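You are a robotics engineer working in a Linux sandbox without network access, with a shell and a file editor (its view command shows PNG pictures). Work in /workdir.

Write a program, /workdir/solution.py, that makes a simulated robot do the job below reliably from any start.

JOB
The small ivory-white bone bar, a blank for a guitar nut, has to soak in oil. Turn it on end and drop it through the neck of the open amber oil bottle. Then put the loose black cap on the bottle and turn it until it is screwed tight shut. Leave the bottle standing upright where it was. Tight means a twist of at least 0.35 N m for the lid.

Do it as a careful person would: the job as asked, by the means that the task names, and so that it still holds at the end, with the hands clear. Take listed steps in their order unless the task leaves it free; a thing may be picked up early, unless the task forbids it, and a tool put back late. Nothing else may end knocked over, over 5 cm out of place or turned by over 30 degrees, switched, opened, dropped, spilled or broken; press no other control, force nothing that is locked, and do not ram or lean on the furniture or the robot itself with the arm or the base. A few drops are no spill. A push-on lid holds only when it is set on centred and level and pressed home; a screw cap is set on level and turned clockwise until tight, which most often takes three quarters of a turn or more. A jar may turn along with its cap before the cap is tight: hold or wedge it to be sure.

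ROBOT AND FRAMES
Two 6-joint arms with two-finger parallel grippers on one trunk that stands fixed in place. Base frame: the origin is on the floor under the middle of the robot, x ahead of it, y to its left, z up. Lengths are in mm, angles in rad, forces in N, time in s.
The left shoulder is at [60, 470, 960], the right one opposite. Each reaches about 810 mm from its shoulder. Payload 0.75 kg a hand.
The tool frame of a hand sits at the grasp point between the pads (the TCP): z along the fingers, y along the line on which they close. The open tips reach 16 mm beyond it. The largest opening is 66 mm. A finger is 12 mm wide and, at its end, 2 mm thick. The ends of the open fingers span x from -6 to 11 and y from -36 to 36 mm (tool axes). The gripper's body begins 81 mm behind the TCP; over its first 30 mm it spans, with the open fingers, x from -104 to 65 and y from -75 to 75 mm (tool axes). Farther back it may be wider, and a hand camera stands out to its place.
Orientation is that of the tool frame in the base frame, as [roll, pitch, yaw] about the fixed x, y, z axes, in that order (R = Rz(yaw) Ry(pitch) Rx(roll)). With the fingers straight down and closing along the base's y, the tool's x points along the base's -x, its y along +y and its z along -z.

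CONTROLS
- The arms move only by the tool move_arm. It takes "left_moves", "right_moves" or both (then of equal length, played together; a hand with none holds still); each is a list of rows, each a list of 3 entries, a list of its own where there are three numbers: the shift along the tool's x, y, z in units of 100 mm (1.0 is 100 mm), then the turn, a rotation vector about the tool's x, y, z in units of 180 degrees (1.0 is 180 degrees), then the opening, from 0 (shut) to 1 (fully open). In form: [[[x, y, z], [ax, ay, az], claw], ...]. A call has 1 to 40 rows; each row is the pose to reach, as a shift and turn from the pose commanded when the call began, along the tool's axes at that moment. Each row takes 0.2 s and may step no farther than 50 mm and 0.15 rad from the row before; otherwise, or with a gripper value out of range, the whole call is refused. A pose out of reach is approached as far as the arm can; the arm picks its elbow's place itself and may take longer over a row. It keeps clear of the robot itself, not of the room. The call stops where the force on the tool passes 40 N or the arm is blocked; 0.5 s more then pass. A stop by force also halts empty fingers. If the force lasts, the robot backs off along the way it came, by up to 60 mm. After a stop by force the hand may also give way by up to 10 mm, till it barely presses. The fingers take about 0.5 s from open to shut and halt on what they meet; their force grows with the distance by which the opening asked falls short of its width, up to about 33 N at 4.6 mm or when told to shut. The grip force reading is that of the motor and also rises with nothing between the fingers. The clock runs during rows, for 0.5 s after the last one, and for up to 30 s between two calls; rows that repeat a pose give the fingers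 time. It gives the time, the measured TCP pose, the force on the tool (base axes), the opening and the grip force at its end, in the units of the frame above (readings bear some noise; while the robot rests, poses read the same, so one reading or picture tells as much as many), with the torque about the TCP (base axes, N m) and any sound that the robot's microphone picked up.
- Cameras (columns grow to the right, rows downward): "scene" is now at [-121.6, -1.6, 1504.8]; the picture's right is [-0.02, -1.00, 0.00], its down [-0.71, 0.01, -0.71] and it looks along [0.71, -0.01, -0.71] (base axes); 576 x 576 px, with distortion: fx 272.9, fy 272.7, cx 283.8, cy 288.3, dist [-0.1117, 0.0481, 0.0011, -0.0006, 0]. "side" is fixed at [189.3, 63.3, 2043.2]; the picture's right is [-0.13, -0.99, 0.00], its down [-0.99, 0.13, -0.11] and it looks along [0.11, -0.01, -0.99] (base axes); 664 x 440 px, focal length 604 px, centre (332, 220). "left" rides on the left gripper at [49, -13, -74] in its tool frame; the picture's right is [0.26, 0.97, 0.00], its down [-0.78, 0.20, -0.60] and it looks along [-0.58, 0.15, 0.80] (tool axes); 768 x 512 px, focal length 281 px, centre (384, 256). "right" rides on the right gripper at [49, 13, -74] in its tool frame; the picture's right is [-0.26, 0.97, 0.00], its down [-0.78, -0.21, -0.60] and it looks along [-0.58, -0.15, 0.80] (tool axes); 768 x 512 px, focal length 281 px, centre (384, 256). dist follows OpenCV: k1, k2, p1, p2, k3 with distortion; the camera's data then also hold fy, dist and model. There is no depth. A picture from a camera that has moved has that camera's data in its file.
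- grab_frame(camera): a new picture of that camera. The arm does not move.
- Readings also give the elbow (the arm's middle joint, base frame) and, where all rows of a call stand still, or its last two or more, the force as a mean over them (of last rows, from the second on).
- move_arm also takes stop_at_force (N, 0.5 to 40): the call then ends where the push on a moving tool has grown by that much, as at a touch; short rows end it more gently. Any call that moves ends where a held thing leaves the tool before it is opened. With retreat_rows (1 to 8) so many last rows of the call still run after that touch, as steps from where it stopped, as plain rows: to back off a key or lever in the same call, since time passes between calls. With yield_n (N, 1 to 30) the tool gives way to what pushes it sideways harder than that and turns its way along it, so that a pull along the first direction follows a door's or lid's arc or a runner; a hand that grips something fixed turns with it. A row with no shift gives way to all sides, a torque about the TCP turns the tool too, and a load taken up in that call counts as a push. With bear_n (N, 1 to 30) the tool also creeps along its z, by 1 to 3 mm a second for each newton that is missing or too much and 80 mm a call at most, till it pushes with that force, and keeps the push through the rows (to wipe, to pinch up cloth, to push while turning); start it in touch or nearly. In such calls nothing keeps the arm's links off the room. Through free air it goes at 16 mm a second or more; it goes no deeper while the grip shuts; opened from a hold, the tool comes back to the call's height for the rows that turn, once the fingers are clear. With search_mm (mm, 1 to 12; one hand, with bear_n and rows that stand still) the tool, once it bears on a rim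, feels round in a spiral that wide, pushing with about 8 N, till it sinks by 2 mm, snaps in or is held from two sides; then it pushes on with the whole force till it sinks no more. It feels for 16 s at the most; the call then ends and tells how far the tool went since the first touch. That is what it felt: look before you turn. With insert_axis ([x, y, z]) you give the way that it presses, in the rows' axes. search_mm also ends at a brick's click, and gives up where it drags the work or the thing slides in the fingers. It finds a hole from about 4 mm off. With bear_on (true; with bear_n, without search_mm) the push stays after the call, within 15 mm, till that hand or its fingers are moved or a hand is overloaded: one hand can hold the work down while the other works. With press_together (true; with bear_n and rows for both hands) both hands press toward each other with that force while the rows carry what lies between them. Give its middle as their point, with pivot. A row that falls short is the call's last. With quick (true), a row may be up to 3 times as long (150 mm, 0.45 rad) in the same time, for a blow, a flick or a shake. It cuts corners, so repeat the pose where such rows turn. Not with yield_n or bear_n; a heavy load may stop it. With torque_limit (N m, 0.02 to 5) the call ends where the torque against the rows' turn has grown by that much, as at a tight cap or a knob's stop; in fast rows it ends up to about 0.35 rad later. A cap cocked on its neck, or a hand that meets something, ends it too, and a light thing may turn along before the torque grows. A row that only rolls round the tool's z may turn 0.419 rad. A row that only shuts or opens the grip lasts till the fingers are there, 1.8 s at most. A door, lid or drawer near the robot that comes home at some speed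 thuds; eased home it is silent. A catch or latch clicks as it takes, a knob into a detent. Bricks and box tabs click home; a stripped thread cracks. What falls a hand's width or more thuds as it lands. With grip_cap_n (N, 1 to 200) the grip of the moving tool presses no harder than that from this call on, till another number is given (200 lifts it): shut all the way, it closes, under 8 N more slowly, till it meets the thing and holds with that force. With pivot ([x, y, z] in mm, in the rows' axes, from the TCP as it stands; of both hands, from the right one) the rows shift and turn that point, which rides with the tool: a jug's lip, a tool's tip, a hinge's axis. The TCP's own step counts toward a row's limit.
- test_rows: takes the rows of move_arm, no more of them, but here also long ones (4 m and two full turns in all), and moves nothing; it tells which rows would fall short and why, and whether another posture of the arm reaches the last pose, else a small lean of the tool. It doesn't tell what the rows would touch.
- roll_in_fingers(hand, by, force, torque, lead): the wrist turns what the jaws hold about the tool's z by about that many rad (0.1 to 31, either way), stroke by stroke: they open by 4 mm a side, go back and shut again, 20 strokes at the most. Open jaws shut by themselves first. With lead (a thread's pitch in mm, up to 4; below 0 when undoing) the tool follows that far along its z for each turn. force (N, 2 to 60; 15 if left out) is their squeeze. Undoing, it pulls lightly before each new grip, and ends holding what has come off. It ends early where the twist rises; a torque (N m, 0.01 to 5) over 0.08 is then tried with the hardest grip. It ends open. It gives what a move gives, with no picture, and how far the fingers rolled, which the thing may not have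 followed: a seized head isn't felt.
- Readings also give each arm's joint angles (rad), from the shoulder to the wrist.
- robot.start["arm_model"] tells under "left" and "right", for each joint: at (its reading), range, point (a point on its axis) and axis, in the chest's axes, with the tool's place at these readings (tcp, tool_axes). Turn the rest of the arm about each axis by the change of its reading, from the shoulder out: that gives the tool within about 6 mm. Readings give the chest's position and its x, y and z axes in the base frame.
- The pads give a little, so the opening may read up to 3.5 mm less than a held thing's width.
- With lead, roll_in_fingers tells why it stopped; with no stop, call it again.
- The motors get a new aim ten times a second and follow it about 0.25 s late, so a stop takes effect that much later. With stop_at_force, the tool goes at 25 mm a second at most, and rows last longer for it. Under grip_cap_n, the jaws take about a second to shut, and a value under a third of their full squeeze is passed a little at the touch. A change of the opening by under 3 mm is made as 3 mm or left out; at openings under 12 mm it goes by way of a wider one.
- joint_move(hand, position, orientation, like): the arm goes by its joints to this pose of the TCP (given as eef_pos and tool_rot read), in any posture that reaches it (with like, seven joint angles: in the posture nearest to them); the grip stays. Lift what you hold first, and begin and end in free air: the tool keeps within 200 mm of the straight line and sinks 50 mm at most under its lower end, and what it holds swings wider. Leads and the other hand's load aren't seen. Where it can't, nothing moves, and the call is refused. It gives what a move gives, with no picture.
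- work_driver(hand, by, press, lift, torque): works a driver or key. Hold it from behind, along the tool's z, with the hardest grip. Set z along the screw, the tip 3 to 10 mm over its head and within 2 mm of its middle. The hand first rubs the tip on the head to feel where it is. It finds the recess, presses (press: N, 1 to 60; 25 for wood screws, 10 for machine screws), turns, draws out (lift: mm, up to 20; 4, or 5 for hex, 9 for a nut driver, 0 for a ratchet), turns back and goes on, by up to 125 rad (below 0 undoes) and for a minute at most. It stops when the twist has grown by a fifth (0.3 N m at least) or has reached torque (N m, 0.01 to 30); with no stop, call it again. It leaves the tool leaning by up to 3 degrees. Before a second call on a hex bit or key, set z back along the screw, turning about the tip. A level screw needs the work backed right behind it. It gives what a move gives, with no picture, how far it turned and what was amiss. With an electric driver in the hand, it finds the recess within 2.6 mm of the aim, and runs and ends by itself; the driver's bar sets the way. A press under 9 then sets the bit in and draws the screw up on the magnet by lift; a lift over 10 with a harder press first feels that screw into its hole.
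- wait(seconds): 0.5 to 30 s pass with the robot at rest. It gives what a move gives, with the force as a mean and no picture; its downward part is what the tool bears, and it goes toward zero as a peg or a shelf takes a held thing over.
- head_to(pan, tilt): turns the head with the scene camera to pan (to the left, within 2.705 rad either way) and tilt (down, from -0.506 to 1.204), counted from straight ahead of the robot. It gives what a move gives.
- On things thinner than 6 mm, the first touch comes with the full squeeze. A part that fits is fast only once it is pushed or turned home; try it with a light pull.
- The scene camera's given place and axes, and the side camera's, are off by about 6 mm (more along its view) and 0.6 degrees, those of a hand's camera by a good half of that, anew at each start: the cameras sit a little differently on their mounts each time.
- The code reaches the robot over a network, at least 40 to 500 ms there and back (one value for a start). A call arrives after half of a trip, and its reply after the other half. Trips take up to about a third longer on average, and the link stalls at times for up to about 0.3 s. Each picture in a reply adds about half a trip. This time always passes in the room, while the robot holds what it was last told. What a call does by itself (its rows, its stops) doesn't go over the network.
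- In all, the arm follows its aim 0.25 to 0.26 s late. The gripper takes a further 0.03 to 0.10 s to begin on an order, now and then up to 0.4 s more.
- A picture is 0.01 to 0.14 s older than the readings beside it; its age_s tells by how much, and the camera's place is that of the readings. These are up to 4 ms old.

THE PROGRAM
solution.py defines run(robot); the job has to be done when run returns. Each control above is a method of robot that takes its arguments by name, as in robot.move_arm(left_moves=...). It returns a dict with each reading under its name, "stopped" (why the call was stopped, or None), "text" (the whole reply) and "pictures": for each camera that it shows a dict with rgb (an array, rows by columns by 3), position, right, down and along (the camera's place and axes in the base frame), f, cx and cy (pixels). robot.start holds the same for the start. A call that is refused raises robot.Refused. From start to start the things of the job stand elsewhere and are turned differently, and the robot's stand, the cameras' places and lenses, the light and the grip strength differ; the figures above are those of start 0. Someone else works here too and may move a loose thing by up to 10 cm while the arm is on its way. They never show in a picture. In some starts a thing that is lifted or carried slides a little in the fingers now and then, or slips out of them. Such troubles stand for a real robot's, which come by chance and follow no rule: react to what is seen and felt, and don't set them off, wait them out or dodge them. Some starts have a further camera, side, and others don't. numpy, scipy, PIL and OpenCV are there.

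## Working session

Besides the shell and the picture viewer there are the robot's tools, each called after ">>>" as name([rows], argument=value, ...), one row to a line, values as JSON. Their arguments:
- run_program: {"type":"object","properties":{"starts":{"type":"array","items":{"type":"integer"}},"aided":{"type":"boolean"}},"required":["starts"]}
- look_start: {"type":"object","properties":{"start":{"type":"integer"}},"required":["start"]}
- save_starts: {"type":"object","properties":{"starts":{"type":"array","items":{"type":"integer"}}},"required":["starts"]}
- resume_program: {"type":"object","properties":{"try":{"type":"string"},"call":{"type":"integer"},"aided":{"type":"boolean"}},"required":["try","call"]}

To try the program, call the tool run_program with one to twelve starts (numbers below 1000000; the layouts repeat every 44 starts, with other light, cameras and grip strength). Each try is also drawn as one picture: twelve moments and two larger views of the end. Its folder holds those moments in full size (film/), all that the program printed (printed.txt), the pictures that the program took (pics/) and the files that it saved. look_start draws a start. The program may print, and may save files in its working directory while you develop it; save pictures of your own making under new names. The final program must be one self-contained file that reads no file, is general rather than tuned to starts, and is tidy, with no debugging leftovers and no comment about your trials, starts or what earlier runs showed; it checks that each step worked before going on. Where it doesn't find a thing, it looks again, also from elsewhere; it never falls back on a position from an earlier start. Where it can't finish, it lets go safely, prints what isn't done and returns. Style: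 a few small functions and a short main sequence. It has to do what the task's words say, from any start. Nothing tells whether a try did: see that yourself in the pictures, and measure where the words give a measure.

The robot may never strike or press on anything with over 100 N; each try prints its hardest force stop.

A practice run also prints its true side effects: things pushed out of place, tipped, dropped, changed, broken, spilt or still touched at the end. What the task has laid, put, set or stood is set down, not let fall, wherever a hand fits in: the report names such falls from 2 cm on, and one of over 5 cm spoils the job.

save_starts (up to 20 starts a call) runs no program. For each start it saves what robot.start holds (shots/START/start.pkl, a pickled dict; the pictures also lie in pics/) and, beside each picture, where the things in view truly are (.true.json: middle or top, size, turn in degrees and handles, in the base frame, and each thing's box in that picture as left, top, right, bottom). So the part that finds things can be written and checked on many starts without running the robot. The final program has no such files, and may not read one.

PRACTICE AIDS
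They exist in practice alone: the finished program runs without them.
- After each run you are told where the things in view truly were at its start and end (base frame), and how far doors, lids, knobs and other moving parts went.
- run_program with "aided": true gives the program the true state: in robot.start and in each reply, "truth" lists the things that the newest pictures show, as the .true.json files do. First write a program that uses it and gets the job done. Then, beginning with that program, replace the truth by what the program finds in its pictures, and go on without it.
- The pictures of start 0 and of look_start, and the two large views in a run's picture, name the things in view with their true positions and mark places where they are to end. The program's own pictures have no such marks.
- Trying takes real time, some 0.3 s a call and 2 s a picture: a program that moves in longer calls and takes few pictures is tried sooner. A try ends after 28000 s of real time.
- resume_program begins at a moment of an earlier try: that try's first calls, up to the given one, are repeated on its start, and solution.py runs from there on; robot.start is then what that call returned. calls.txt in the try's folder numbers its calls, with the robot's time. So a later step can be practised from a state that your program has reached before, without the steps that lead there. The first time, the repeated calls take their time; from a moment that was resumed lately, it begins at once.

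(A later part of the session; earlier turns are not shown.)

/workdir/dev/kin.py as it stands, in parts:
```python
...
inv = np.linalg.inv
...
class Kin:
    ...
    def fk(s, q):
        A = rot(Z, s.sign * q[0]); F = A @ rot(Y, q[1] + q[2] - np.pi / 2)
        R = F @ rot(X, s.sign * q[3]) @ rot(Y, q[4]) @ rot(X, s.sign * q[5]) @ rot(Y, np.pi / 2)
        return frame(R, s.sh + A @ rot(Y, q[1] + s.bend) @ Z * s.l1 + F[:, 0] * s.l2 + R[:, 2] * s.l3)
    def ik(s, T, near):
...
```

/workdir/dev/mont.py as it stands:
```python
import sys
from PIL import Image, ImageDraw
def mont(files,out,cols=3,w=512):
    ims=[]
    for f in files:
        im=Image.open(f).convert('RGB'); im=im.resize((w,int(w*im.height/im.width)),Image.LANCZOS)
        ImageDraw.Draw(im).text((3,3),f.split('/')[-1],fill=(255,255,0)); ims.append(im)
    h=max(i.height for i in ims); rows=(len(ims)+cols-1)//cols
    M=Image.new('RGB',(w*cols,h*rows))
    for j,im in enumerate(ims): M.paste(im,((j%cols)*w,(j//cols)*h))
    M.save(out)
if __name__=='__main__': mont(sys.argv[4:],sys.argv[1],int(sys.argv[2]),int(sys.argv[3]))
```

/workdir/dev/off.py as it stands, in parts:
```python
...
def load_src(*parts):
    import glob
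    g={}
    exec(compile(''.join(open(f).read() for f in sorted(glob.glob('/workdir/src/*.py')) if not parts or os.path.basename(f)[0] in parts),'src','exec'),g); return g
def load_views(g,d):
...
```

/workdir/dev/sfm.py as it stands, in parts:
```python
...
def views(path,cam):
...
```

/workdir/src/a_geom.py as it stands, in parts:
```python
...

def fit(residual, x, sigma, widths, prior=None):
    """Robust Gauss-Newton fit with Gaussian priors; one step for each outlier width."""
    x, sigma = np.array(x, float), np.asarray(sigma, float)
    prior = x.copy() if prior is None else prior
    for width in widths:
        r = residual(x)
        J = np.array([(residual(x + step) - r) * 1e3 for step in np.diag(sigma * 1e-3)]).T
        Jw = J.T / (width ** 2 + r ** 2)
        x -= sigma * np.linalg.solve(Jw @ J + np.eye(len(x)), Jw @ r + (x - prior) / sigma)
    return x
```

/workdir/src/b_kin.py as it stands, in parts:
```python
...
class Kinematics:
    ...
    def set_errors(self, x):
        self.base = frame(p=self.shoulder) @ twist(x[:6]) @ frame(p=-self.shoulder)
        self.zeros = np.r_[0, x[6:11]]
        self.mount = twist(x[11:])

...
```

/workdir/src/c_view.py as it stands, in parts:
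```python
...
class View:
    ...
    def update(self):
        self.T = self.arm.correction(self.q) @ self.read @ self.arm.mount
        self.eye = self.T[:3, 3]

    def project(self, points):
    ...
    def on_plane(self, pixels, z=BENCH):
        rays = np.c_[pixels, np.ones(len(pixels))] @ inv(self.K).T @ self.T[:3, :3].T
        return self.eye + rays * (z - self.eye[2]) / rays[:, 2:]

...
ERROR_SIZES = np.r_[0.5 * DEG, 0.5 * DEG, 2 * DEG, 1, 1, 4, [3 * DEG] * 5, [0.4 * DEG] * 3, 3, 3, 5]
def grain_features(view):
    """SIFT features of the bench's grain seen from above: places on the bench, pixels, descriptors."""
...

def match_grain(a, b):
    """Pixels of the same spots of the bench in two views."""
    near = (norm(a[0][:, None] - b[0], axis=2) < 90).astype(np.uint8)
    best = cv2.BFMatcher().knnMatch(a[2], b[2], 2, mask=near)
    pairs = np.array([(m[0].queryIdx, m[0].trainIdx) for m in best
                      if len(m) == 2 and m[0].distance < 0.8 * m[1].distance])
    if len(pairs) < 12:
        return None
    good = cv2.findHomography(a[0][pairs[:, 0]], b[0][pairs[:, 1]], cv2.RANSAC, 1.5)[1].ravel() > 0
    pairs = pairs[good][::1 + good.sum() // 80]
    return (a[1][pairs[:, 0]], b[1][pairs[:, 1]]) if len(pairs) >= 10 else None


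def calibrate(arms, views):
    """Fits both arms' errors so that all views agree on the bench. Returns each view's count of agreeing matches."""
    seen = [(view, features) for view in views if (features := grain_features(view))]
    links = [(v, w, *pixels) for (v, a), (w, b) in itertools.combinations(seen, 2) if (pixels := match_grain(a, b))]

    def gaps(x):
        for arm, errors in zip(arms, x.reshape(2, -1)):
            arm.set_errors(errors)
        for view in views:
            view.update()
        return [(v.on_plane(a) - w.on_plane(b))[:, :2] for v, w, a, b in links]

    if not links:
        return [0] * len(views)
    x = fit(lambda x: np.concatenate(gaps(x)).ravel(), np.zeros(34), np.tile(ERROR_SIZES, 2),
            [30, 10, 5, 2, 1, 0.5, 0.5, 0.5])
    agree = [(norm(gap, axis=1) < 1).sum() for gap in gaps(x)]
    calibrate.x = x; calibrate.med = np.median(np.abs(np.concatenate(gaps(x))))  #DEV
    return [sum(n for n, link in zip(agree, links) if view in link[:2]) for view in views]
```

```bash
cd /workdir; cat dev/base.py dev/kin.py dev/e4.py dev/t_cal.py dev/off.py dev/fitarm.py
```

```text
import numpy as np, pickle, os, sys
from scipy.spatial.transform import Rotation as Ro
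np.set_printoptions(precision=1,suppress=True,linewidth=200)
LOG=[]
class Rec:
    def __init__(s,robot):
        s.r=robot; s.start=robot.start; s.last=robot.start; s.Refused=robot.Refused; LOG.append(('start',{},robot.start))
    def __getattr__(s,n):
        def f(**k):
            o=getattr(s.r,n)(**k); LOG.append((n,k,o))
            if 'left_eef_pos' in o: s.last=o
            return o
        return f
def dump(): pickle.dump(LOG,open('log.pkl','wb'))
def pose(o,h): return np.array(o[h+'_eef_pos']),Ro.from_euler('xyz',o[h+'_tool_rot']).as_matrix()
def orient(az,pitch,roll=0):
    return Ro.from_euler('z',az).as_matrix()@Ro.from_euler('y',-pitch).as_matrix()@np.diag([-1.,1,-1])@Ro.from_euler('z',roll).as_matrix()
def go(rb,h,p,R,claw=1,step=40,rot=.12,**k):
    p0,R0=pose(rb.last,h)
    d=R0.T@(np.array(p)-p0); w=Ro.from_matrix(R0.T@R).as_rotvec()
    n=int(max(1,np.ceil(np.linalg.norm(d)/step),np.ceil(np.linalg.norm(w)/rot)))
    rows=[[list(d*(i+1)/n/100),list(w*(i+1)/n/np.pi),claw] for i in range(n)]
    o=rb.move_arm(**{h+'_moves':rows},**k)
    p1,R1=pose(o,h)
    print('go',h,np.array(p),'err',p1-p,np.degrees(Ro.from_matrix(R1@R.T).as_rotvec()),'F',o[h+'_wrist_force'],o[h+'_wrist_torque'],o['stopped'],list(o['pictures']),o['time_s'])
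    return o
def wristdist(h,p,R):
    return np.linalg.norm(np.array(p)-R[:,2]*199.7-[60,470 if h=='left' else -470,960])
def az_of(h,p): return np.arctan2(p[1]-(470 if h=='left' else -470),p[0]-60)
def go2(rb,h,p,R,claw=1,step=35,rot=.10,hold=2,**k):
    p0,R0=pose(rb.last,h)
    d=R0.T@(np.array(p)-p0); w=Ro.from_matrix(R0.T@R).as_rotvec()
    n=int(max(1,np.ceil(np.linalg.norm(d)/step),np.ceil(np.linalg.norm(w)/rot)))
    rows=[[list(d*(i+1)/n/100),list(w*(i+1)/n/np.pi),claw] for i in range(n)]
    rows+=[rows[-1]]*hold
    o=rb.move_arm(**{h+'_moves':rows},**k)
    p1,R1=pose(o,h)
    print('go',h,np.array(p),'wd %.0f'%wristdist(h,p,R),'err',p1-p,np.degrees(Ro.from_matrix(R1@R.T).as_rotvec()),'F',o[h+'_wrist_force'],o[h+'_wrist_torque'],o['stopped'],o['time_s'])
    return o
def thing(rb,name):
    for n,k,o in LOG[::-1]:
        for t in o.get('truth',[]):
            if name in t['name']: return t
def rot(axis, a):
    return Ro.from_rotvec(np.asarray(axis, float) * a).as_matrix()
X, Y, Z = np.eye(3)
def frame(R=np.eye(3), p=(0, 0, 0)):
    T = np.eye(4); T[:3, :3] = R; T[:3, 3] = p
    return T
inv = np.linalg.inv
J6 = [0, 1, 3, 4, 5, 6]
class Kin:
    def __init__(s, start, name):
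        m = start['arm_model'][name]; s.name = name
        pt = np.array(m['point']); s.sign = m['axis'][0][2]
        s.sh = pt[1] + start['chest position']
        s.l1, s.l2, s.l3 = (np.linalg.norm(a - b) for a, b in ((pt[3], pt[1]), (pt[5], pt[3]), (m['tcp'], pt[5])))
        s.bend = np.arctan2((pt[3] - pt[1]) @ rot(Z, s.sign * m['at'][0]) @ X, pt[3][2] - pt[1][2]) - m['at'][1]
        s.lim = np.array(m['range'])[J6]
    def fk(s, q):
        A = rot(Z, s.sign * q[0]); F = A @ rot(Y, q[1] + q[2] - np.pi / 2)
        R = F @ rot(X, s.sign * q[3]) @ rot(Y, q[4]) @ rot(X, s.sign * q[5]) @ rot(Y, np.pi / 2)
        return frame(R, s.sh + A @ rot(Y, q[1] + s.bend) @ Z * s.l1 + F[:, 0] * s.l2 + R[:, 2] * s.l3)
    def ik(s, T, near):
        w = T[:3, 3] - T[:3, 2] * s.l3 - s.sh; d = np.linalg.norm(w)
        if d > s.l1 + s.l2: return None
        az = np.arctan2(w[1], w[0]); el = np.arcsin(w[2] / d)
        up = el + np.arccos((s.l1 ** 2 + d * d - s.l2 ** 2) / (2 * s.l1 * d))
        fore = np.arccos((s.l2 ** 2 + d * d - s.l1 ** 2) / (2 * s.l2 * d)) - el
        q2 = np.pi / 2 - up - s.bend
        M = (rot(Z, az) @ rot(Y, fore)).T @ T[:3, :3] @ rot(Y, -np.pi / 2)
        out = []
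        for k in (1, -1):
            out.append([s.sign * az, q2, fore + np.pi / 2 - q2, s.sign * np.arctan2(k * M[1, 0], -k * M[2, 0]),
                        k * np.arccos(np.clip(M[0, 0], -1, 1)), s.sign * np.arctan2(k * M[0, 1], k * M[0, 2])])
        out = np.array(out)
        return out[np.abs(out - near).sum(1).argmin()]
def readT(o, h): return frame(Ro.from_euler('xyz', o[h + '_tool_rot']).as_matrix(), o[h + '_eef_pos'])
def readq(o, h): return np.array(o[h + '_joint angles'])[J6]
def row(T0, T, claw):
    D = inv(T0) @ T
    return [list(D[:3, 3] / 100), list(Ro.from_matrix(D[:3, :3]).as_rotvec() / np.pi), claw]
class Mover(Kin):
    def __init__(s, rb, name):
        Kin.__init__(s, rb.start, name); s.rb = rb; s.cmd = readT(rb.start, name); s.claw = 1
    def q(s): return s.ik(readT(s.rb.last, s.name), readq(s.rb.last, s.name))
    def jm(s, q):
        T = s.fk(q)
        o = s.rb.joint_move(hand=s.name, position=list(T[:3, 3]), orientation=list(Ro.from_matrix(T[:3, :3]).as_euler('xyz')), like=list(np.insert(q, 2, 0)))
        s.cmd = T; return o
    def rows(s, qs, **k):
        Ts = [s.fk(q) for q in qs]
        o = s.rb.move_arm(**{s.name + '_moves': [row(s.cmd, T, s.claw) for T in Ts]}, **k); s.cmd = Ts[-1]; return o
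SURVEY=[(45,400,1100,0,0),(52,490,1100,25,0),(58,490,1100,25,-85),(36,490,1100,25,85),(45,400,1100,0,100),(45,500,1100,20,160),
        (25,560,1125,52,160),(47,590,1125,52,160),(66,560,1125,52,160),(55,440,1125,52,160),(40,620,1140,65,160)]
def run(robot):
    rb=Rec(robot)
    try:
        A={h:Mover(rb,h) for h in ('left','right')}
        park=np.array([0,-.337,1.585,0,1.9,0])
        for a in A.values():
            if abs(a.q()[0])>.1: a.jm(park)
        rb.grab_frame(camera='scene')
        for h,a in A.items():
            s=a.sign
            for az,r,z,pitch,roll in SURVEY:
                az=np.radians(az)*s; p=a.sh*[1,1,0]+[r*np.cos(az),r*np.sin(az),z]
                q=a.ik(frame(orient(az,np.radians(pitch),np.radians(roll)*s),p),np.array([0,0,0,0,1,np.radians(roll)]))
                o=a.jm(q); o=rb.wait(seconds=.7); rb.grab_frame(camera=h)
                if o['stopped']: print(o['stopped'])
            a.jm(park)
    finally: dump()
from off import *
g=load_src('a','b','c')
for d in sys.argv[1:]:
    arms,V,L=load_views(g,d); t=time.time()
    n=g['calibrate'](list(arms.values()),V); x=g['calibrate'].x.reshape(2,-1)
    print(d,'%.1fs'%(time.time()-t),np.array(n),'med %.3f'%g['calibrate'].med)
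    for e in x: print('  base',np.degrees(e[:3]).round(2),e[3:6],'zeros',np.degrees(e[6:11]),'mount',np.degrees(e[11:14]),e[14:])
    np.save(d+'/cal.npy',x)
import pickle, sys, time, os, numpy as np
np.set_printoptions(precision=1,suppress=True,linewidth=200)
def load_src(*parts):
    import glob
    g={}
    exec(compile(''.join(open(f).read() for f in sorted(glob.glob('/workdir/src/*.py')) if not parts or os.path.basename(f)[0] in parts),'src','exec'),g); return g
def load_views(g,d):
    L=pickle.load(open(d+'/log.pkl','rb')); st=L[0][2]
    arms={h:g['Kinematics'](st,h) for h in ('left','right')}; V=[]
    for n,k,o in L:
        if 'left_eef_pos' in o: last=o
        if n=='grab_frame' and k['camera'] in arms:
            h=k['camera']; v=g['View'](arms[h],np.array(last[h+'_joint angles'])[g['JOINTS']],o['pictures'][h]); v.last=last; V.append(v)
    return arms,V,L
import sys; sys.path.insert(0,'dev')
from sfm import *
def fk(m,q,full=False):
    R=np.eye(3); t=np.zeros(3); ax=[];pt=[]
    for j in range(7):
        a=np.array(m['axis'][j],float); p=np.array(m['point'][j],float)
        ax.append(R@a); pt.append(R@p+t)
        if j==2: continue
        Rj=Ro.from_rotvec(a/np.linalg.norm(a)*(q[j]-m['at'][j])).as_matrix()
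        t=t+R@(p-Rj@p); R=R@Rj
    T=np.array(m['tool_axes']).T; u,_,vt=np.linalg.svd(T)
    return R@np.array(m['tcp'])+t+[0,0,960],R@u@vt,np.array(ax),np.array(pt)+[0,0,960]
def grav(m,q):
    p,R,ax,pt=fk(m,q)
    ms=[(1,.8,(pt[1]+pt[3])/2),(3,.6,(pt[3]+pt[5])/2),(6,.7,pt[5]+R@[-10,0,100])]
    return np.array([sum(mm*9.81e-3*np.cross(c-pt[j],[0,0,-1])@ax[j] for k,mm,c in ms if k>=j) for j in range(7)])
if __name__=='__main__':
  d,cam=sys.argv[1:3]; V=views(d+'/log.pkl',cam); P=pickle.load(open(d+f'/sfm_{cam}.pkl','rb'))
  m=pickle.load(open(d+'/log.pkl','rb'))[0][2]['arm_model'][cam]
  D=[]
  for v,(R,o) in zip(V,P):
    q=np.array(v['read'][cam+'_joint angles']); p,Rt,ax,pt=fk(m,q)
    tcp=np.array(v['read'][cam+'_eef_pos']); Rr=Ro.from_euler('xyz',v['read'][cam+'_tool_rot']).as_matrix()
    D.append((v,R,o,q,ax,pt,grav(m,q),Rr,tcp))
  print('fk err',np.abs([fk(m,x[3])[0]-x[8] for x in D]).max(0), 'cam in tool',np.mean([x[7].T@(x[0]['o']-x[8]) for x in D],0),np.std([x[7].T@(x[0]['o']-x[8]) for x in D],0))
  names=['off']*7+['sag']*7+['camr']*3+['camt']*3+['gx','gy','gs','gz']+['gain']*7+['btx','bty']
  def res(x):
    out=[]
    for v,R,o,q,ax,pt,g,Rr,tcp in D:
        dq=x[:7]+x[7:14]*g+x[24:31]*q
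        Rp=Rr@Ro.from_rotvec(x[14:17]).as_matrix()@Rr.T@v['R']; op=v['o']+Rr@x[17:20]
        for j in range(6,-1,-1):
            Rj=Ro.from_rotvec(ax[j]*dq[j]).as_matrix(); Rp=Rj@Rp; op=Rj@(op-pt[j])+pt[j]
        Rj=Ro.from_rotvec([x[31],x[32],0]).as_matrix(); Rp=Rj@Rp; op=Rj@(op-pt[0])+pt[0]
        oo=(o-[400,-150,900])*(1+x[22])+[400+x[20],-150+x[21],900+x[23]]
        out.append(np.r_[np.degrees(Ro.from_matrix(R@Rp.T).as_rotvec())*3,oo-op])
    return np.array(out)
  for use in (['off'],['off','sag'],['off','gain'],['off','sag','gz'],['off','sag','gain','gz','btx','bty']):
    idx=[i for i,n in enumerate(names) if n in use+['camr','camt','gx','gy','gs']]
    sc=np.array([.1]*7+[.05]*7+[.01]*3+[4]*3+[30,30,.1,10]+[.05]*7+[.03,.03])[idx]
    def f(y):
        x=np.zeros(33); x[idx]=y; return np.r_[res(x).ravel(),y/sc*.3]
    r=least_squares(f,np.zeros(len(idx)),x_scale=sc,loss='soft_l1'); x=np.zeros(33); x[idx]=r.x; e=res(x)
    print(use,'rms rot',(e[:,:3]/3).std(0),'pos',e[:,3:].std(0)); print('  off',np.degrees(x[:7]),'sag',np.degrees(x[7:14]),'cam',np.degrees(x[14:17]),x[17:20],'g',x[20:24],'gain',x[24:31]*100,np.degrees(x[31:]))
  print(np.c_[e[:,:3]/3,e[:,3:]])
```

```bash
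cd /workdir; cat dev/sfm.py | head -110; python3 dev/t_cal.py runs/007_start0 runs/007_start12; python3 dev/fitarm.py runs/005_start5 right | head -14
```

```text
import pickle, numpy as np, cv2, sys, itertools
from scipy.optimize import least_squares
from scipy.sparse import lil_matrix
from scipy.spatial.transform import Rotation as Ro
np.set_printoptions(precision=2,suppress=True,linewidth=200)
def views(path,cam):
    L=pickle.load(open(path,'rb')); out=[]; last=None
    for n,k,o in L:
        if 'left_eef_pos' in o: last=o
        if n=='grab_frame' and cam in o['pictures']:
            p=o['pictures'][cam]; R=np.array([p['right'],p['down'],p['along']]).T
            u,_,vt=np.linalg.svd(R)
            out.append(dict(rgb=p['rgb'],R=u@vt,o=np.array(p['position']),f=p['f'],read=last,truth=o.get('truth')))
    return out
K=np.array([[280.8,0,383.5],[0,280.8,255.5],[0,0,1]])
X0,Y0,S,W,H=250,-400,0.6,834,1200
def Hplane(R,o):
    A=np.array([[S,0,X0-o[0]],[0,S,Y0-o[1]],[0,0,900-o[2]]]); return K@R.T@A
def rect(v,R,o):
    g=v['rgb'].astype(np.float32); lum=g.mean(2)
    m=((lum>110)&(g[...,0]>=g[...,2]*.97)&(g[...,2]>.72*g[...,0])).astype(np.uint8)
    m=cv2.morphologyEx(m,cv2.MORPH_CLOSE,np.ones((3,3))); m=cv2.erode(m,np.ones((7,7)))
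    Hm=Hplane(R,o); fl=cv2.WARP_INVERSE_MAP
    w=cv2.warpPerspective(np.log(lum+5),Hm,(W,H),flags=fl|cv2.INTER_CUBIC); mm=cv2.warpPerspective(m,Hm,(W,H),flags=fl).astype(np.float32)
    xx,yy=np.meshgrid(np.arange(W),np.arange(H)); d=Hm[2,0]*xx+Hm[2,1]*yy+Hm[2,2]
    dist=np.sqrt((X0+S*xx-o[0])**2+(Y0+S*yy-o[1])**2+(o[2]-900)**2)
    mm*=(d>20)&((o[2]-900)/dist>.35)
    b=lambda a,s:cv2.GaussianBlur(a*mm,(0,0),s)/(cv2.GaussianBlur(mm,(0,0),s)+1e-4)
    hp=(b(w,1.2)-b(w,7))*mm
    return hp,mm
def topx(Hm,p):
    q=np.c_[p,np.ones(len(p))]@Hm.T; return q[:,:2]/q[:,2:]
def proj(R,o,P):
    q=(P-o)@R; return q[:,:2]/q[:,2:]*280.8+[383.5,255.5]
def ncc(a,ma,b,mb,r=20,s=10,step=30):
    pa,pb=[],[]
    ea=cv2.erode(ma,np.ones((2*r+1,2*r+1))); eb=cv2.erode(mb,np.ones((2*r+1,2*r+1)))
    for y in range(r+s,H-r-s,step):
        for x in range(r+s,W-r-s,step):
            if ea[y,x]<1 or eb[y,x]<1: continue
            c=cv2.matchTemplate(b[y-r-s:y+r+s+1,x-r-s:x+r+s+1],a[y-r:y+r+1,x-r:x+r+1],cv2.TM_CCOEFF_NORMED)
            j,i=np.unravel_index(c.argmax(),c.shape)
            if c[j,i]<.6 or min(i,j)==0 or max(i,j)==2*s: continue
            g=np.array([c[j,i+1]-c[j,i-1],c[j+1,i]-c[j-1,i]])/2
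            xy=(c[j+1,i+1]+c[j-1,i-1]-c[j+1,i-1]-c[j-1,i+1])/4
            Hs=np.array([[c[j,i+1]+c[j,i-1]-2*c[j,i],xy],[xy,c[j+1,i]+c[j-1,i]-2*c[j,i]]])
            if np.linalg.eigvalsh(Hs).max()>-.004: continue
            d=-np.linalg.solve(Hs,g)
            if abs(d).max()>1.5: continue
            pa.append([x,y]); pb.append([x+i-s+d[0],y+j-s+d[1]])
    return np.array(pa,float).reshape(-1,2),np.array(pb,float).reshape(-1,2)
def hit(R,o,u,z=900):
    d=np.c_[(u-[383.5,255.5])/280.8,np.ones(len(u))]@R.T; return o+d*((z-o[2])/d[:,2])[:,None]
def solve(V,M,x0,extra=None):
    n=len(V)
    def poses(x): return [(Ro.from_rotvec(x[6*i:6*i+3]).as_matrix()@V[i]['R'],V[i]['o']+x[6*i+3:6*i+6]) for i in range(n)]
    def res(x):
        P=poses(x); out=[]
        for i,j,a,b in M: out.append((proj(*P[j],hit(*P[i],a))-b).ravel()); 
        out.append(x/np.tile([.1,.1,.1,20,20,20],n)*.3)
        return np.concatenate(out)
    J=lil_matrix((sum(2*len(m[2]) for m in M)+6*n,6*n)); k=0
    for i,j,a,b in M: J[k:k+2*len(a),6*i:6*i+6]=1;J[k:k+2*len(a),6*j:6*j+6]=1;k+=2*len(a)
    for i in range(6*n): J[k+i,i]=1
    from scipy.optimize._numdiff import approx_derivative,group_columns
    J=J.tocsr(); g=group_columns(J); x=x0.copy()
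    for it in range(12):
        r=res(x); A=approx_derivative(res,x,method='2-point',sparsity=(J,g)); sc=max(.5,8*.6**it)
        w=1/(1+(r/sc)**2); w[-6*n:]=1; Aw=A.multiply(w[:,None]).tocsr()
        x-=np.linalg.solve((A.T@Aw).toarray(),Aw.T@r)
    print('ba',len(M),len(r),np.median(abs(res(x))))
    return x,poses(x)
if __name__=='__main__':
    d,cam=sys.argv[1:3]; V=views(d+'/log.pkl',cam); n=len(V)
    sift=cv2.SIFT_create(3000,contrastThreshold=.01,edgeThreshold=20); F=[]
    for v in V:
        hp,mm=rect(v,v['R'],v['o']); im=np.clip(hp/hp[mm>0].std()*35+128,0,255).astype(np.uint8)
        kp,de=sift.detectAndCompute(im,cv2.erode(mm,np.ones((15,15))).astype(np.uint8)); F.append((np.array([k.pt for k in kp]),de))
    M=[]
    for i,j in itertools.combinations(range(n),2):
        if j-i>6 or F[i][1] is None or F[j][1] is None: continue
        mask=(np.linalg.norm(F[i][0][:,None]-F[j][0][None],axis=2)<100).astype(np.uint8)
        m=[a[0] for a in cv2.BFMatcher().knnMatch(F[i][1],F[j][1],2,mask=mask) if len(a)==2 and a[0].distance<.8*a[1].distance]
        if len(m)<12: continue
        a=F[i][0][[k.queryIdx for k in m]]; b=F[j][0][[k.trainIdx for k in m]]
        Hh,ok=cv2.findHomography(a,b,cv2.RANSAC,2.5); ok=ok.ravel()>0
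        if ok.sum()<12: continue
        M.append((i,j,topx(Hplane(V[i]['R'],V[i]['o']),a[ok])[:80],topx(Hplane(V[j]['R'],V[j]['o']),b[ok])[:80]))
    print([sum(len(m[2]) for m in M if i in m[:2]) for i in range(n)])
    x,P=solve(V,M,np.zeros(6*n))
    for rep in range(2):
        Rr=[rect(v,*p) for v,p in zip(V,P)]; M=[]
        for i,j in itertools.combinations(range(n),2):
            if j-i>3 and (i+j)%3: continue
            a,b=ncc(*Rr[i],*Rr[j],step=40,s=10 if rep==0 else 4)
            if len(a)>5: M.append((i,j,topx(Hplane(*P[i]),a),topx(Hplane(*P[j]),b)))
        x,P=solve(V,M,x)
    print([sum(len(m[2]) for m in M if i in m[:2]) for i in range(n)])
    pickle.dump(P,open(d+f'/sfm_{cam}.pkl','wb'))
    Rr=[rect(v,*p) for v,p in zip(V,P)]
    mos=sum(r[0] for r in Rr)/(sum(r[1] for r in Rr)+1e-3); cv2.imwrite('pics/mos.png',np.clip(mos*2500+128,0,255).astype(np.uint8))
    for i,(v,(R,o)) in enumerate(zip(V,P)):
        tcp=np.array(v['read'][cam+'_eef_pos']); Re=R@v['R'].T
        print(i,np.degrees(x[6*i:6*i+3]),(o+Re@(tcp-v['o'])-tcp).round(1),np.array(v['read'][cam+'_joint angles'])[[0,1,3,4,5,6]])
runs/007_start0 28.6s [ 358  832  613  651  546  783  720  915  826  776  866 1031 1052  908  675  542  918  998 1026  853 1054  729] med 0.275
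  base [ 0.1 -0.4 -0.6] [-0.  -0.8  2.3] zeros [ 0.1  1.  -1.4 -2.1  1.7] mount [-0.1 -0.9  0.8] [ 1.6 -0.1 -0.4]
  base [-0.1  0.2  0.2] [ 0.   0.8 -0.3] zeros [ 0.1 -0.8 -1.3  1.4  1.5] mount [-0.1  0.8 -1.4] [ 0.   2.3 -1. ]
runs/007_start12 29.9s [389 494 579 270 102 466 325 666 566 425 433 810 957 746 622 532 940 790 845 681 820 774] med 0.302
  base [ 0.3  1.1 -0.5] [-0.2 -2.  -1.5] zeros [-1.2  0.1 -2.   2.7  2.9] mount [-0.1 -0.3 -0.5] [-3.1 -1.1 -0.1]
  base [-0.3  0.3  1.2] [0.2 2.  1.6] zeros [-0.3  0.1 -2.9  2.   0.5] mount [-0.1  1.8 -1.8] [-0.7 -0.2 -8. ]
fk err [0.73 0.65 0.88] cam in tool [ 48.71  12.9  -73.65] [0.86 0.51 0.53]
['off'] rms rot [0.02 0.02 0.01] pos [0.16 0.11 0.19]
  off [ 4.61 -0.32  0.    0.41  2.39 -1.29  5.01] sag [0. 0. 0. 0. 0. 0. 0.] cam [-0.39  0.08  0.04] [-3.62  1.98  6.19] g [-25.51  28.47  -0.02   0.  ] gain [0. 0. 0. 0. 0. 0. 0.] [0. 0.]
['off', 'sag'] rms rot [0.02 0.02 0.01] pos [0.17 0.11 0.17]
  off [ 4.62 -0.43  0.    0.68  2.39 -1.27  5.03] sag [ 0.    0.02  0.   -0.09 -0.03  0.1  -0.41] cam [-0.39  0.08  0.03] [-3.58  1.98  6.18] g [-25.58  28.43  -0.02   0.  ] gain [0. 0. 0. 0. 0. 0. 0.] [0. 0.]
['off', 'gain'] rms rot [0.03 0.02 0.01] pos [0.13 0.1  0.12]
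  off [ 4.67 -0.23  0.    0.82  2.4  -1.28  5.  ] sag [0. 0. 0. 0. 0. 0. 0.] cam [-0.39  0.09  0.05] [-3.82  1.95  6.08] g [-25.36  28.6   -0.03   0.  ] gain [-0.15 -0.33 -0.   -0.43 -0.02 -0.12  0.01] [0. 0.]
['off', 'sag', 'gz'] rms rot [0.02 0.02 0.01] pos [0.12 0.09 0.11]
  off [ 4.61 -0.11 -0.    0.38  2.39 -1.29  5.01] sag [-0.    0.   -0.   -0.06  0.04  0.05 -0.19] cam [-0.39  0.08  0.04] [-3.66  2.    6.71] g [-24.53  29.47  -0.02  -1.42] gain [0. 0. 0. 0. 0. 0. 0.] [0. 0.]
['off', 'sag', 'gain', 'gz', 'btx', 'bty'] rms rot [0.02 0.01 0.01] pos [0.12 0.09 0.1 ]
  off [ 4.61 -0.02 -0.    0.61  2.4  -1.29  5.01] sag [ 0.    0.05  0.   -0.11  0.17  0.05  0.  ] cam [-0.39  0.07  0.04] [-3.64  2.02  6.69] g [-24.97  29.15  -0.02  -1.41] gain [ 0.02 -0.31 -0.   -0.01 -0.   -0.01  0.  ] [ 0.23 -0.23]
[[ 0.02  0.01  0.    0.02  0.04 -0.08]
 [ 0.01  0.01  0.    0.09  0.07 -0.11]
 [ 0.    0.01 -0.    0.05  0.01 -0.05]
```

```bash
cd /workdir; ls runs/007_start0 runs/007_start0/pics | head -30; python3 dev/mont.py pics/m.png 3 640 $(ls runs/007_start12/pics/*right.png | tail -9); cat shots/12/pics/000_scene.true.json | head -c 1500
```

```text
runs/007_start0:
cal.npy
calls.txt
film
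film.png
log.pkl
pics
printed.txt
solution.py

runs/007_start0/pics:
000_left.json
000_left.png
000_right.json
000_right.png
000_scene.json
000_scene.png
000_side.json
000_side.png
001_scene.json
001_scene.png
004_left.json
004_left.png
008_left.json
008_left.png
011_left.json
011_left.png
015_left.json
015_left.png
018_left.json
{"time_s": 0.0, "things": [{"name": "bone nut blank", "centre": [523.0, 75.0, 904.0], "size": [44.0, 5.0, 9.0], "yaw": -46.0, "tilt": 0, "foot_top_z": [900.0, 909.0], "box": [238, 248, 248, 256]}, {"name": "fretboard oil bottle", "centre": [567.0, 154.0, 964.0], "size": [48.0, 48.0, 128.0], "yaw": -129.0, "tilt": 0, "foot_top_z": [900.0, 1028.0], "box": [210, 217, 228, 251]}, {"name": "fret spacing card", "centre": [399.0, 348.0, 902.0], "size": [127.0, 76.0, 0.0], "yaw": -152.0, "tilt": 0, "foot_top_z": [902.0, 903.0], "box": [141, 267, 174, 303]}, {"name": "lid", "centre": [460.0, -70.0, 908.0], "size": [28.0, 28.0, 16.0], "yaw": -90.0, "tilt": 0, "foot_top_z": [900.0, 916.0], "box": [281, 257, 290, 267]}]}
```

View /workdir/pics/m.png

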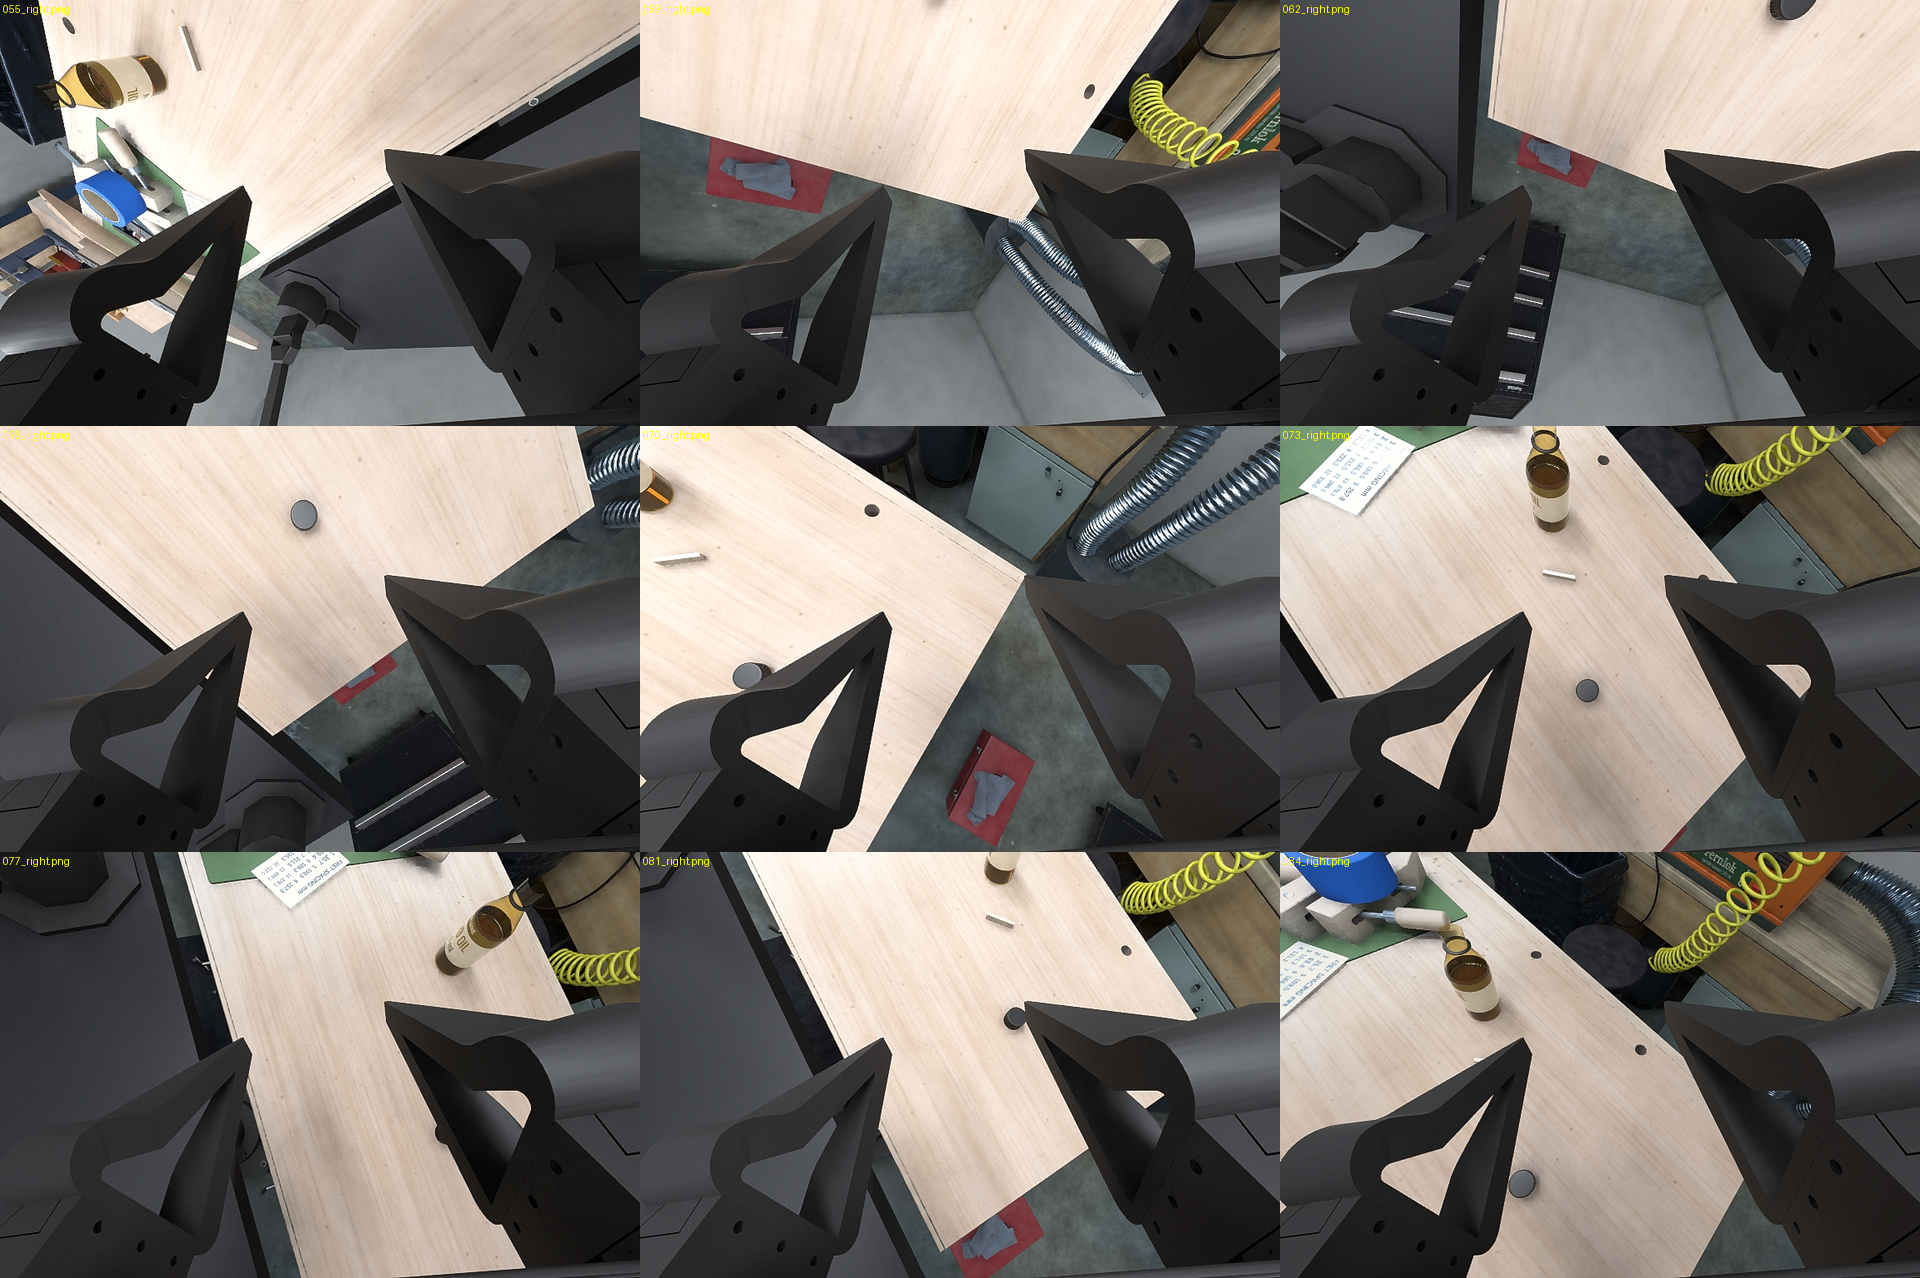

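```bash
cd /workdir; python3 - <<'E'
import re
s=open('src/c_view.py').read()
i=s.index('def match_grain')
s=s[:i]+'''def match_grain(a, b):
    """Pixels of the same spots of the bench in two views."""
    near = (norm(a[0][:, None] - b[0], axis=2) < 90).astype(np.uint8)
    best = cv2.BFMatcher().knnMatch(a[2], b[2], 2, mask=near)
    pairs = np.array([(m[0].queryIdx, m[0].trainIdx) for m in best
                      if len(m) == 2 and m[0].distance < 0.8 * m[1].distance])
    if len(pairs) < 12:
        return None
    good = cv2.findHomography(a[0][pairs[:, 0]], b[0][pairs[:, 1]], cv2.RANSAC, 1.5)[1].ravel() > 0
    pairs = pairs[good][::1 + good.sum() // 80]
    return (a[1][pairs[:, 0]], b[1][pairs[:, 1]]) if len(pairs) >= 10 else None


def calibrate(arms, views):
    """Fits both arms' errors so that all views agree on the bench. Returns each view's count of agreeing matches."""
    seen = [(view, features) for view in views if (features := grain_features(view))]
    links = [(v, w, *pixels) for (v, a), (w, b) in itertools.combinations(seen, 2) if (pixels := match_grain(a, b))]

    def gaps(x):
        for arm, errors in zip(arms, x.reshape(2, -1)):
            arm.set_errors(errors)
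        for view in views:
            view.update()
        return [(v.on_plane(a) - w.on_plane(b))[:, :2] for v, w, a, b in links]

    if not links:
        return [0] * len(views)
    x = fit(lambda x: np.concatenate(gaps(x)).ravel(), np.zeros(34), np.tile(ERROR_SIZES, 2),
            [30, 10, 3, 1, 0.5, 0.5], trust=TRUST)
    agree = [(norm(gap, axis=1) < 1).sum() for gap in gaps(x)]
    calibrate.x = x; calibrate.med = np.median(np.abs(np.concatenate(gaps(x))))  #DEV
    return [sum(n for n, link in zip(agree, links) if view in link[:2]) for view in views]
TRUST = 0.1  #DEV
'''
s=s.replace("rays = np.c_[pixels, np.ones(len(pixels))] @ inv(self.K).T @ self.T[:3, :3].T","rays = pixels @ self.rays[:2] + self.rays[2]")
s=s.replace("        self.eye = self.T[:3, 3]\n","        self.eye, self.rays = self.T[:3, 3], (self.T[:3, :3] @ inv(self.K)).T\n")
open('src/c_view.py','w').write(s)
s=open('src/a_geom.py').read()
s=s.replace("def fit(residual, x, sigma, widths, prior=None):","def fit(residual, x, sigma, widths, trust=1.0):").replace("    prior = x.copy() if prior is None else prior\n","    prior = x.copy()\n").replace("Jw = J.T / (width ** 2 + r ** 2)","Jw = J.T * trust / (width ** 2 + r ** 2)")
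open('src/a_geom.py','w').write(s)
s=open('dev/off.py').read()
s=s.replace("v=g['View'](arms[h],np.array(last[h+'_joint angles'])[g['JOINTS']],o['pictures'][h])","q=arms[h].ik(g['frame'](g['Rotation'].from_euler('xyz',last[h+'_tool_rot']).as_matrix(),last[h+'_eef_pos']),np.array(last[h+'_joint angles'])[g['JOINTS']]); v=g['View'](arms[h],q,o['pictures'][h])")
open('dev/off.py','w').write(s)
E
cat > t3.py <<'E'
import sys; sys.path.insert(0,'dev')
from off import *
g=load_src('a','b','c'); inv=np.linalg.inv
for d in ['runs/007_start0','runs/007_start12']:
  arms,V,L=load_views(g,d)
  for h in arms:
    M=np.array([inv(arms[h].fk(v.q))@v.read for v in V if v.arm is arms[h]])
    print(h,M[:,:3,3].mean(0).round(2).tolist(),M[:,:3,3].std(0).round(2).tolist(),M[:,:3,2].mean(0).round(4).tolist(),M[:,:3,2].std(0).round(4).tolist())
E
python3 t3.py; python3 dev/t_cal.py runs/007_start0 runs/007_start12  runs/007_start20 runs/007_start24 | cut -c1-150
```

```text
left [48.72, -12.78, -74.86] [0.29, 0.32, 0.11] [-0.5772, 0.1523, 0.8023] [0.0004, 0.0008, 0.0003]
right [48.63, 12.61, -73.36] [0.43, 0.41, 0.3] [-0.5764, -0.1526, 0.8028] [0.0007, 0.0008, 0.0006]
left [48.82, -13.2, -75.0] [0.51, 0.59, 0.28] [-0.5767, 0.152, 0.8027] [0.0007, 0.0007, 0.0005]
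right [48.36, 13.19, -73.19] [0.43, 0.4, 0.18] [-0.5765, -0.1523, 0.8028] [0.0006, 0.0009, 0.0005]
runs/007_start0 25.4s [ 371  829  613  653  541  785  714  917  825  784  858 1029 1052  897  672  546  912  994 1023  855 1045  727] med 0.283
  base [ 0.1 -0.4 -0.6] [-0.  -0.7  1.7] zeros [ 0.1  0.9 -1.4 -2.   0.6] mount [-0.1 -0.2 -0.1] [ 0.5 -0.1 -0.4]
  base [-0.2  0.2  0.2] [ 0.   0.7 -0.1] zeros [ 0.1 -0.8 -1.3  1.4 -0. ] mount [-0.1 -0.1 -0.2] [ 1.3  2.3 -1. ]
runs/007_start12 26.8s [387 491 580 261 103 464 324 667 566 419 435 811 952 745 618 533 937 785 836 683 819 768] med 0.313
  base [ 0.2  1.1 -0.5] [-0.  -1.9 -0.8] zeros [-1.1  0.2 -2.   2.5  3.1] mount [-0.1 -0.5 -0.3] [-2.9 -1.2  0. ]
  base [-0.3  0.3  1.2] [0.  1.9 1.9] zeros [-0.3  0.2 -2.9  2.  -1.8] mount [-0.1  0.4  0.1] [ 1.5 -0.2 -8. ]
runs/007_start20 28.0s [ 15 320 487  89  69 419 412 447 346 365 241 733 857 608 566 570 760 725 768 335 856 592] med 0.279
  base [-0.2 -0.4  0.1] [ 0.2 -0.5 -2.9] zeros [ 0.6 -0.5  0.3  0.1  2.3] mount [-0.3  0.3  0.1] [ 1.7  2.6 -8.9]
  base [-0.1  0.1  0.5] [-0.2  0.5  0.3] zeros [-0.  -0.2 -1.8 -0.5 -1.3] mount [-0.2  0.2  0.1] [-2.1  3.4 -7.7]
runs/007_start24 28.9s [ 954  935  625  699  751  781  965 1051  806 1002  782  568  891  673  323  361  711  562  787  733  441  697] med 0.289
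  base [-0.  -0.1  0.7] [ 0.  -1.2 -0.7] zeros [ 0.3 -0.3  0.5 -0.6 -2.3] mount [ 0.   0.  -0.1] [-1.1  1.   2. ]
  base [-0.1  0.1  1.1] [-0.   1.2  2.5] zeros [ 0.3 -0.3 -2.4 -3.   1.1] mount [-0.2 -0.  -0.2] [4.2 1.1 2.7]
```

```bash
cd /workdir; sed -i 's/return \[(v.on_plane(a) - w.on_plane(b))\[:, :2\] for v, w, a, b in links\]/return [np.c_[w.project(v.on_plane(a)) - b, v.project(w.on_plane(b)) - a] for v, w, a, b in links]/; s/(norm(gap, axis=1) < 1)/(norm(gap, axis=1) < 1.5)/' src/c_view.py
cat > dev/t_cal.py <<'E'
from off import *
g=load_src('a','b','c')
import functools
for d in sys.argv[1:]:
    arms,V,L=load_views(g,d); t=time.time()
    print([a.links for a in arms.values()])
    g['grain_features']=functools.cache(g['grain_features'])
    for name,tilt in (('tilt',.5),('notilt',.01)):
        g['ERROR_SIZES'][:2]=tilt*np.pi/180
        n=g['calibrate'](list(arms.values()),V); x=g['calibrate'].x.reshape(2,-1)
        print(d,name,'%.1fs'%(time.time()-t),sum(n),'med %.4f'%g['calibrate'].med)
        for e in x: print('  base',np.degrees(e[:3]).round(2),e[3:6],'zeros',np.degrees(e[6:11]),'mount',np.degrees(e[11:14]),e[14:])
        if name=='tilt': np.save(d+'/cal.npy',x)
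        for a in arms.values(): a.set_errors(np.zeros(17))
        for v in V: v.update()
E
(python3 dev/t_cal.py runs/007_start0 runs/007_start12 > /tmp/a &  python3 dev/t_cal.py  runs/007_start20 runs/007_start24 >/tmp/b; wait); cat /tmp/a /tmp/b | cut -c1-190
```

```text
[(np.float64(305.82390357851364), np.float64(300.0058832756451), np.float64(199.7060339599182)), (np.float64(305.8379309372858), np.float64(300.006033272666), np.float64(199.7032548557985))]
runs/007_start0 tilt 38.9s 18420 med 0.2894
  base [ 0.1 -0.4 -0.6] [-0.  -0.7  1.2] zeros [ 0.   0.9 -1.4 -2.   0.6] mount [-0.1 -0.2 -0.1] [ 0.5 -0.1 -0.5]
  base [-0.1  0.1  0.2] [0.  0.7 0.3] zeros [ 0.2 -0.8 -1.3  1.4  0. ] mount [-0.1 -0.1 -0.2] [ 1.3  2.2 -0.9]
runs/007_start0 notilt 57.3s 17930 med 0.3228
  base [ 0.  -0.1 -0.6] [-0.  -0.6  0.9] zeros [-0.1  0.9 -1.4 -1.9  0.5] mount [-0.1 -0.2 -0.2] [ 0.7  0.  -0.6]
  base [0.  0.  0.3] [0.  0.6 0.7] zeros [ 0.5 -0.8 -1.3  1.4 -0. ] mount [-0.1 -0.1 -0.2] [ 1.3  2.2 -0.9]
[(np.float64(305.89359261024083), np.float64(299.99503329221966), np.float64(199.70410611702505)), (np.float64(305.8949329426691), np.float64(299.9426778569532), np.float64(199.7044566352989
runs/007_start12 tilt 40.2s 13644 med 0.3115
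  base [ 0.2  1.1 -0.5] [ 0.  -1.8 -1.4] zeros [-1.1  0.1 -2.   2.6  3.2] mount [-0.1 -0.5 -0.3] [-2.8 -1.2  0. ]
  base [-0.3  0.3  1.2] [-0.   1.8  1.8] zeros [-0.2  0.1 -2.9  2.  -1.8] mount [-0.1  0.4  0. ] [ 1.5 -0.2 -8. ]
runs/007_start12 notilt 56.6s 12100 med 0.3924
  base [-0.   0.1 -0.4] [ 0.  -1.8 -0.7] zeros [-0.1  0.1 -1.9  2.5  3.1] mount [-0.1 -0.4 -0.3] [-3.2 -1.2  0.2]
  base [-0.   0.   1.1] [-0.   1.8  0.1] zeros [ 0.1 -0.1 -2.9  2.1 -1.8] mount [-0.1  0.4  0. ] [ 1.6  0.1 -8.2]
[(np.float64(305.86706262688693), np.float64(299.9737321833364), np.float64(199.80733219779498)), (np.float64(305.89205612437866), np.float64(299.97168199681784), np.float64(199.707836601371
runs/007_start20 tilt 36.1s 11170 med 0.2822
  base [-0.1 -0.4  0.1] [ 0.  -0.5 -3.5] zeros [ 0.6 -0.6  0.3  0.2  2.3] mount [-0.3  0.3  0.2] [ 1.7  2.7 -8.9]
  base [-0.2  0.2  0.6] [-0.   0.5  1. ] zeros [-0.1 -0.1 -1.8 -0.6 -1.3] mount [-0.2  0.2  0.1] [-2.1  3.3 -7.5]
runs/007_start20 notilt 54.0s 11006 med 0.3005
  base [ 0.  -0.   0.1] [ 0.  -0.6 -5.3] zeros [ 0.1 -0.8  0.3  0.5  2.4] mount [-0.3  0.2  0.2] [ 1.8  3.1 -9.2]
  base [0.  0.  0.6] [-0.   0.6  1.9] zeros [ 0.3 -0.1 -1.8 -0.6 -1.3] mount [-0.2  0.2  0.1] [-2.2  3.3 -7.5]
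[(np.float64(305.83390917293656), np.float64(300.04294692593595), np.float64(199.71064067795686)), (np.float64(305.8379309372858), np.float64(300.06902539249194), np.float64(199.702904335415
runs/007_start24 tilt 39.5s 17170 med 0.2914
  base [ 0.  -0.1  0.7] [ 0.  -1.1 -0.1] zeros [ 0.2 -0.2  0.6 -0.7 -2.4] mount [ 0.   0.1 -0.1] [-1.2  1.   2.1]
  base [ 0.  -0.   1.1] [-0.   1.1  2.6] zeros [ 0.5 -0.4 -2.4 -3.   1.1] mount [-0.1 -0.  -0.2] [4.2 1.2 2.7]
runs/007_start24 notilt 58.7s 17148 med 0.2935
  base [ 0.  -0.   0.7] [ 0.  -1.  -0.1] zeros [ 0.2 -0.2  0.5 -0.7 -2.4] mount [ 0.   0.1 -0.1] [-1.1  1.   2.1]
  base [0.  0.  1.1] [-0.   1.   2.7] zeros [ 0.5 -0.3 -2.4 -3.   1.1] mount [-0.1 -0.  -0.2] [4.2 1.2 2.7]
```

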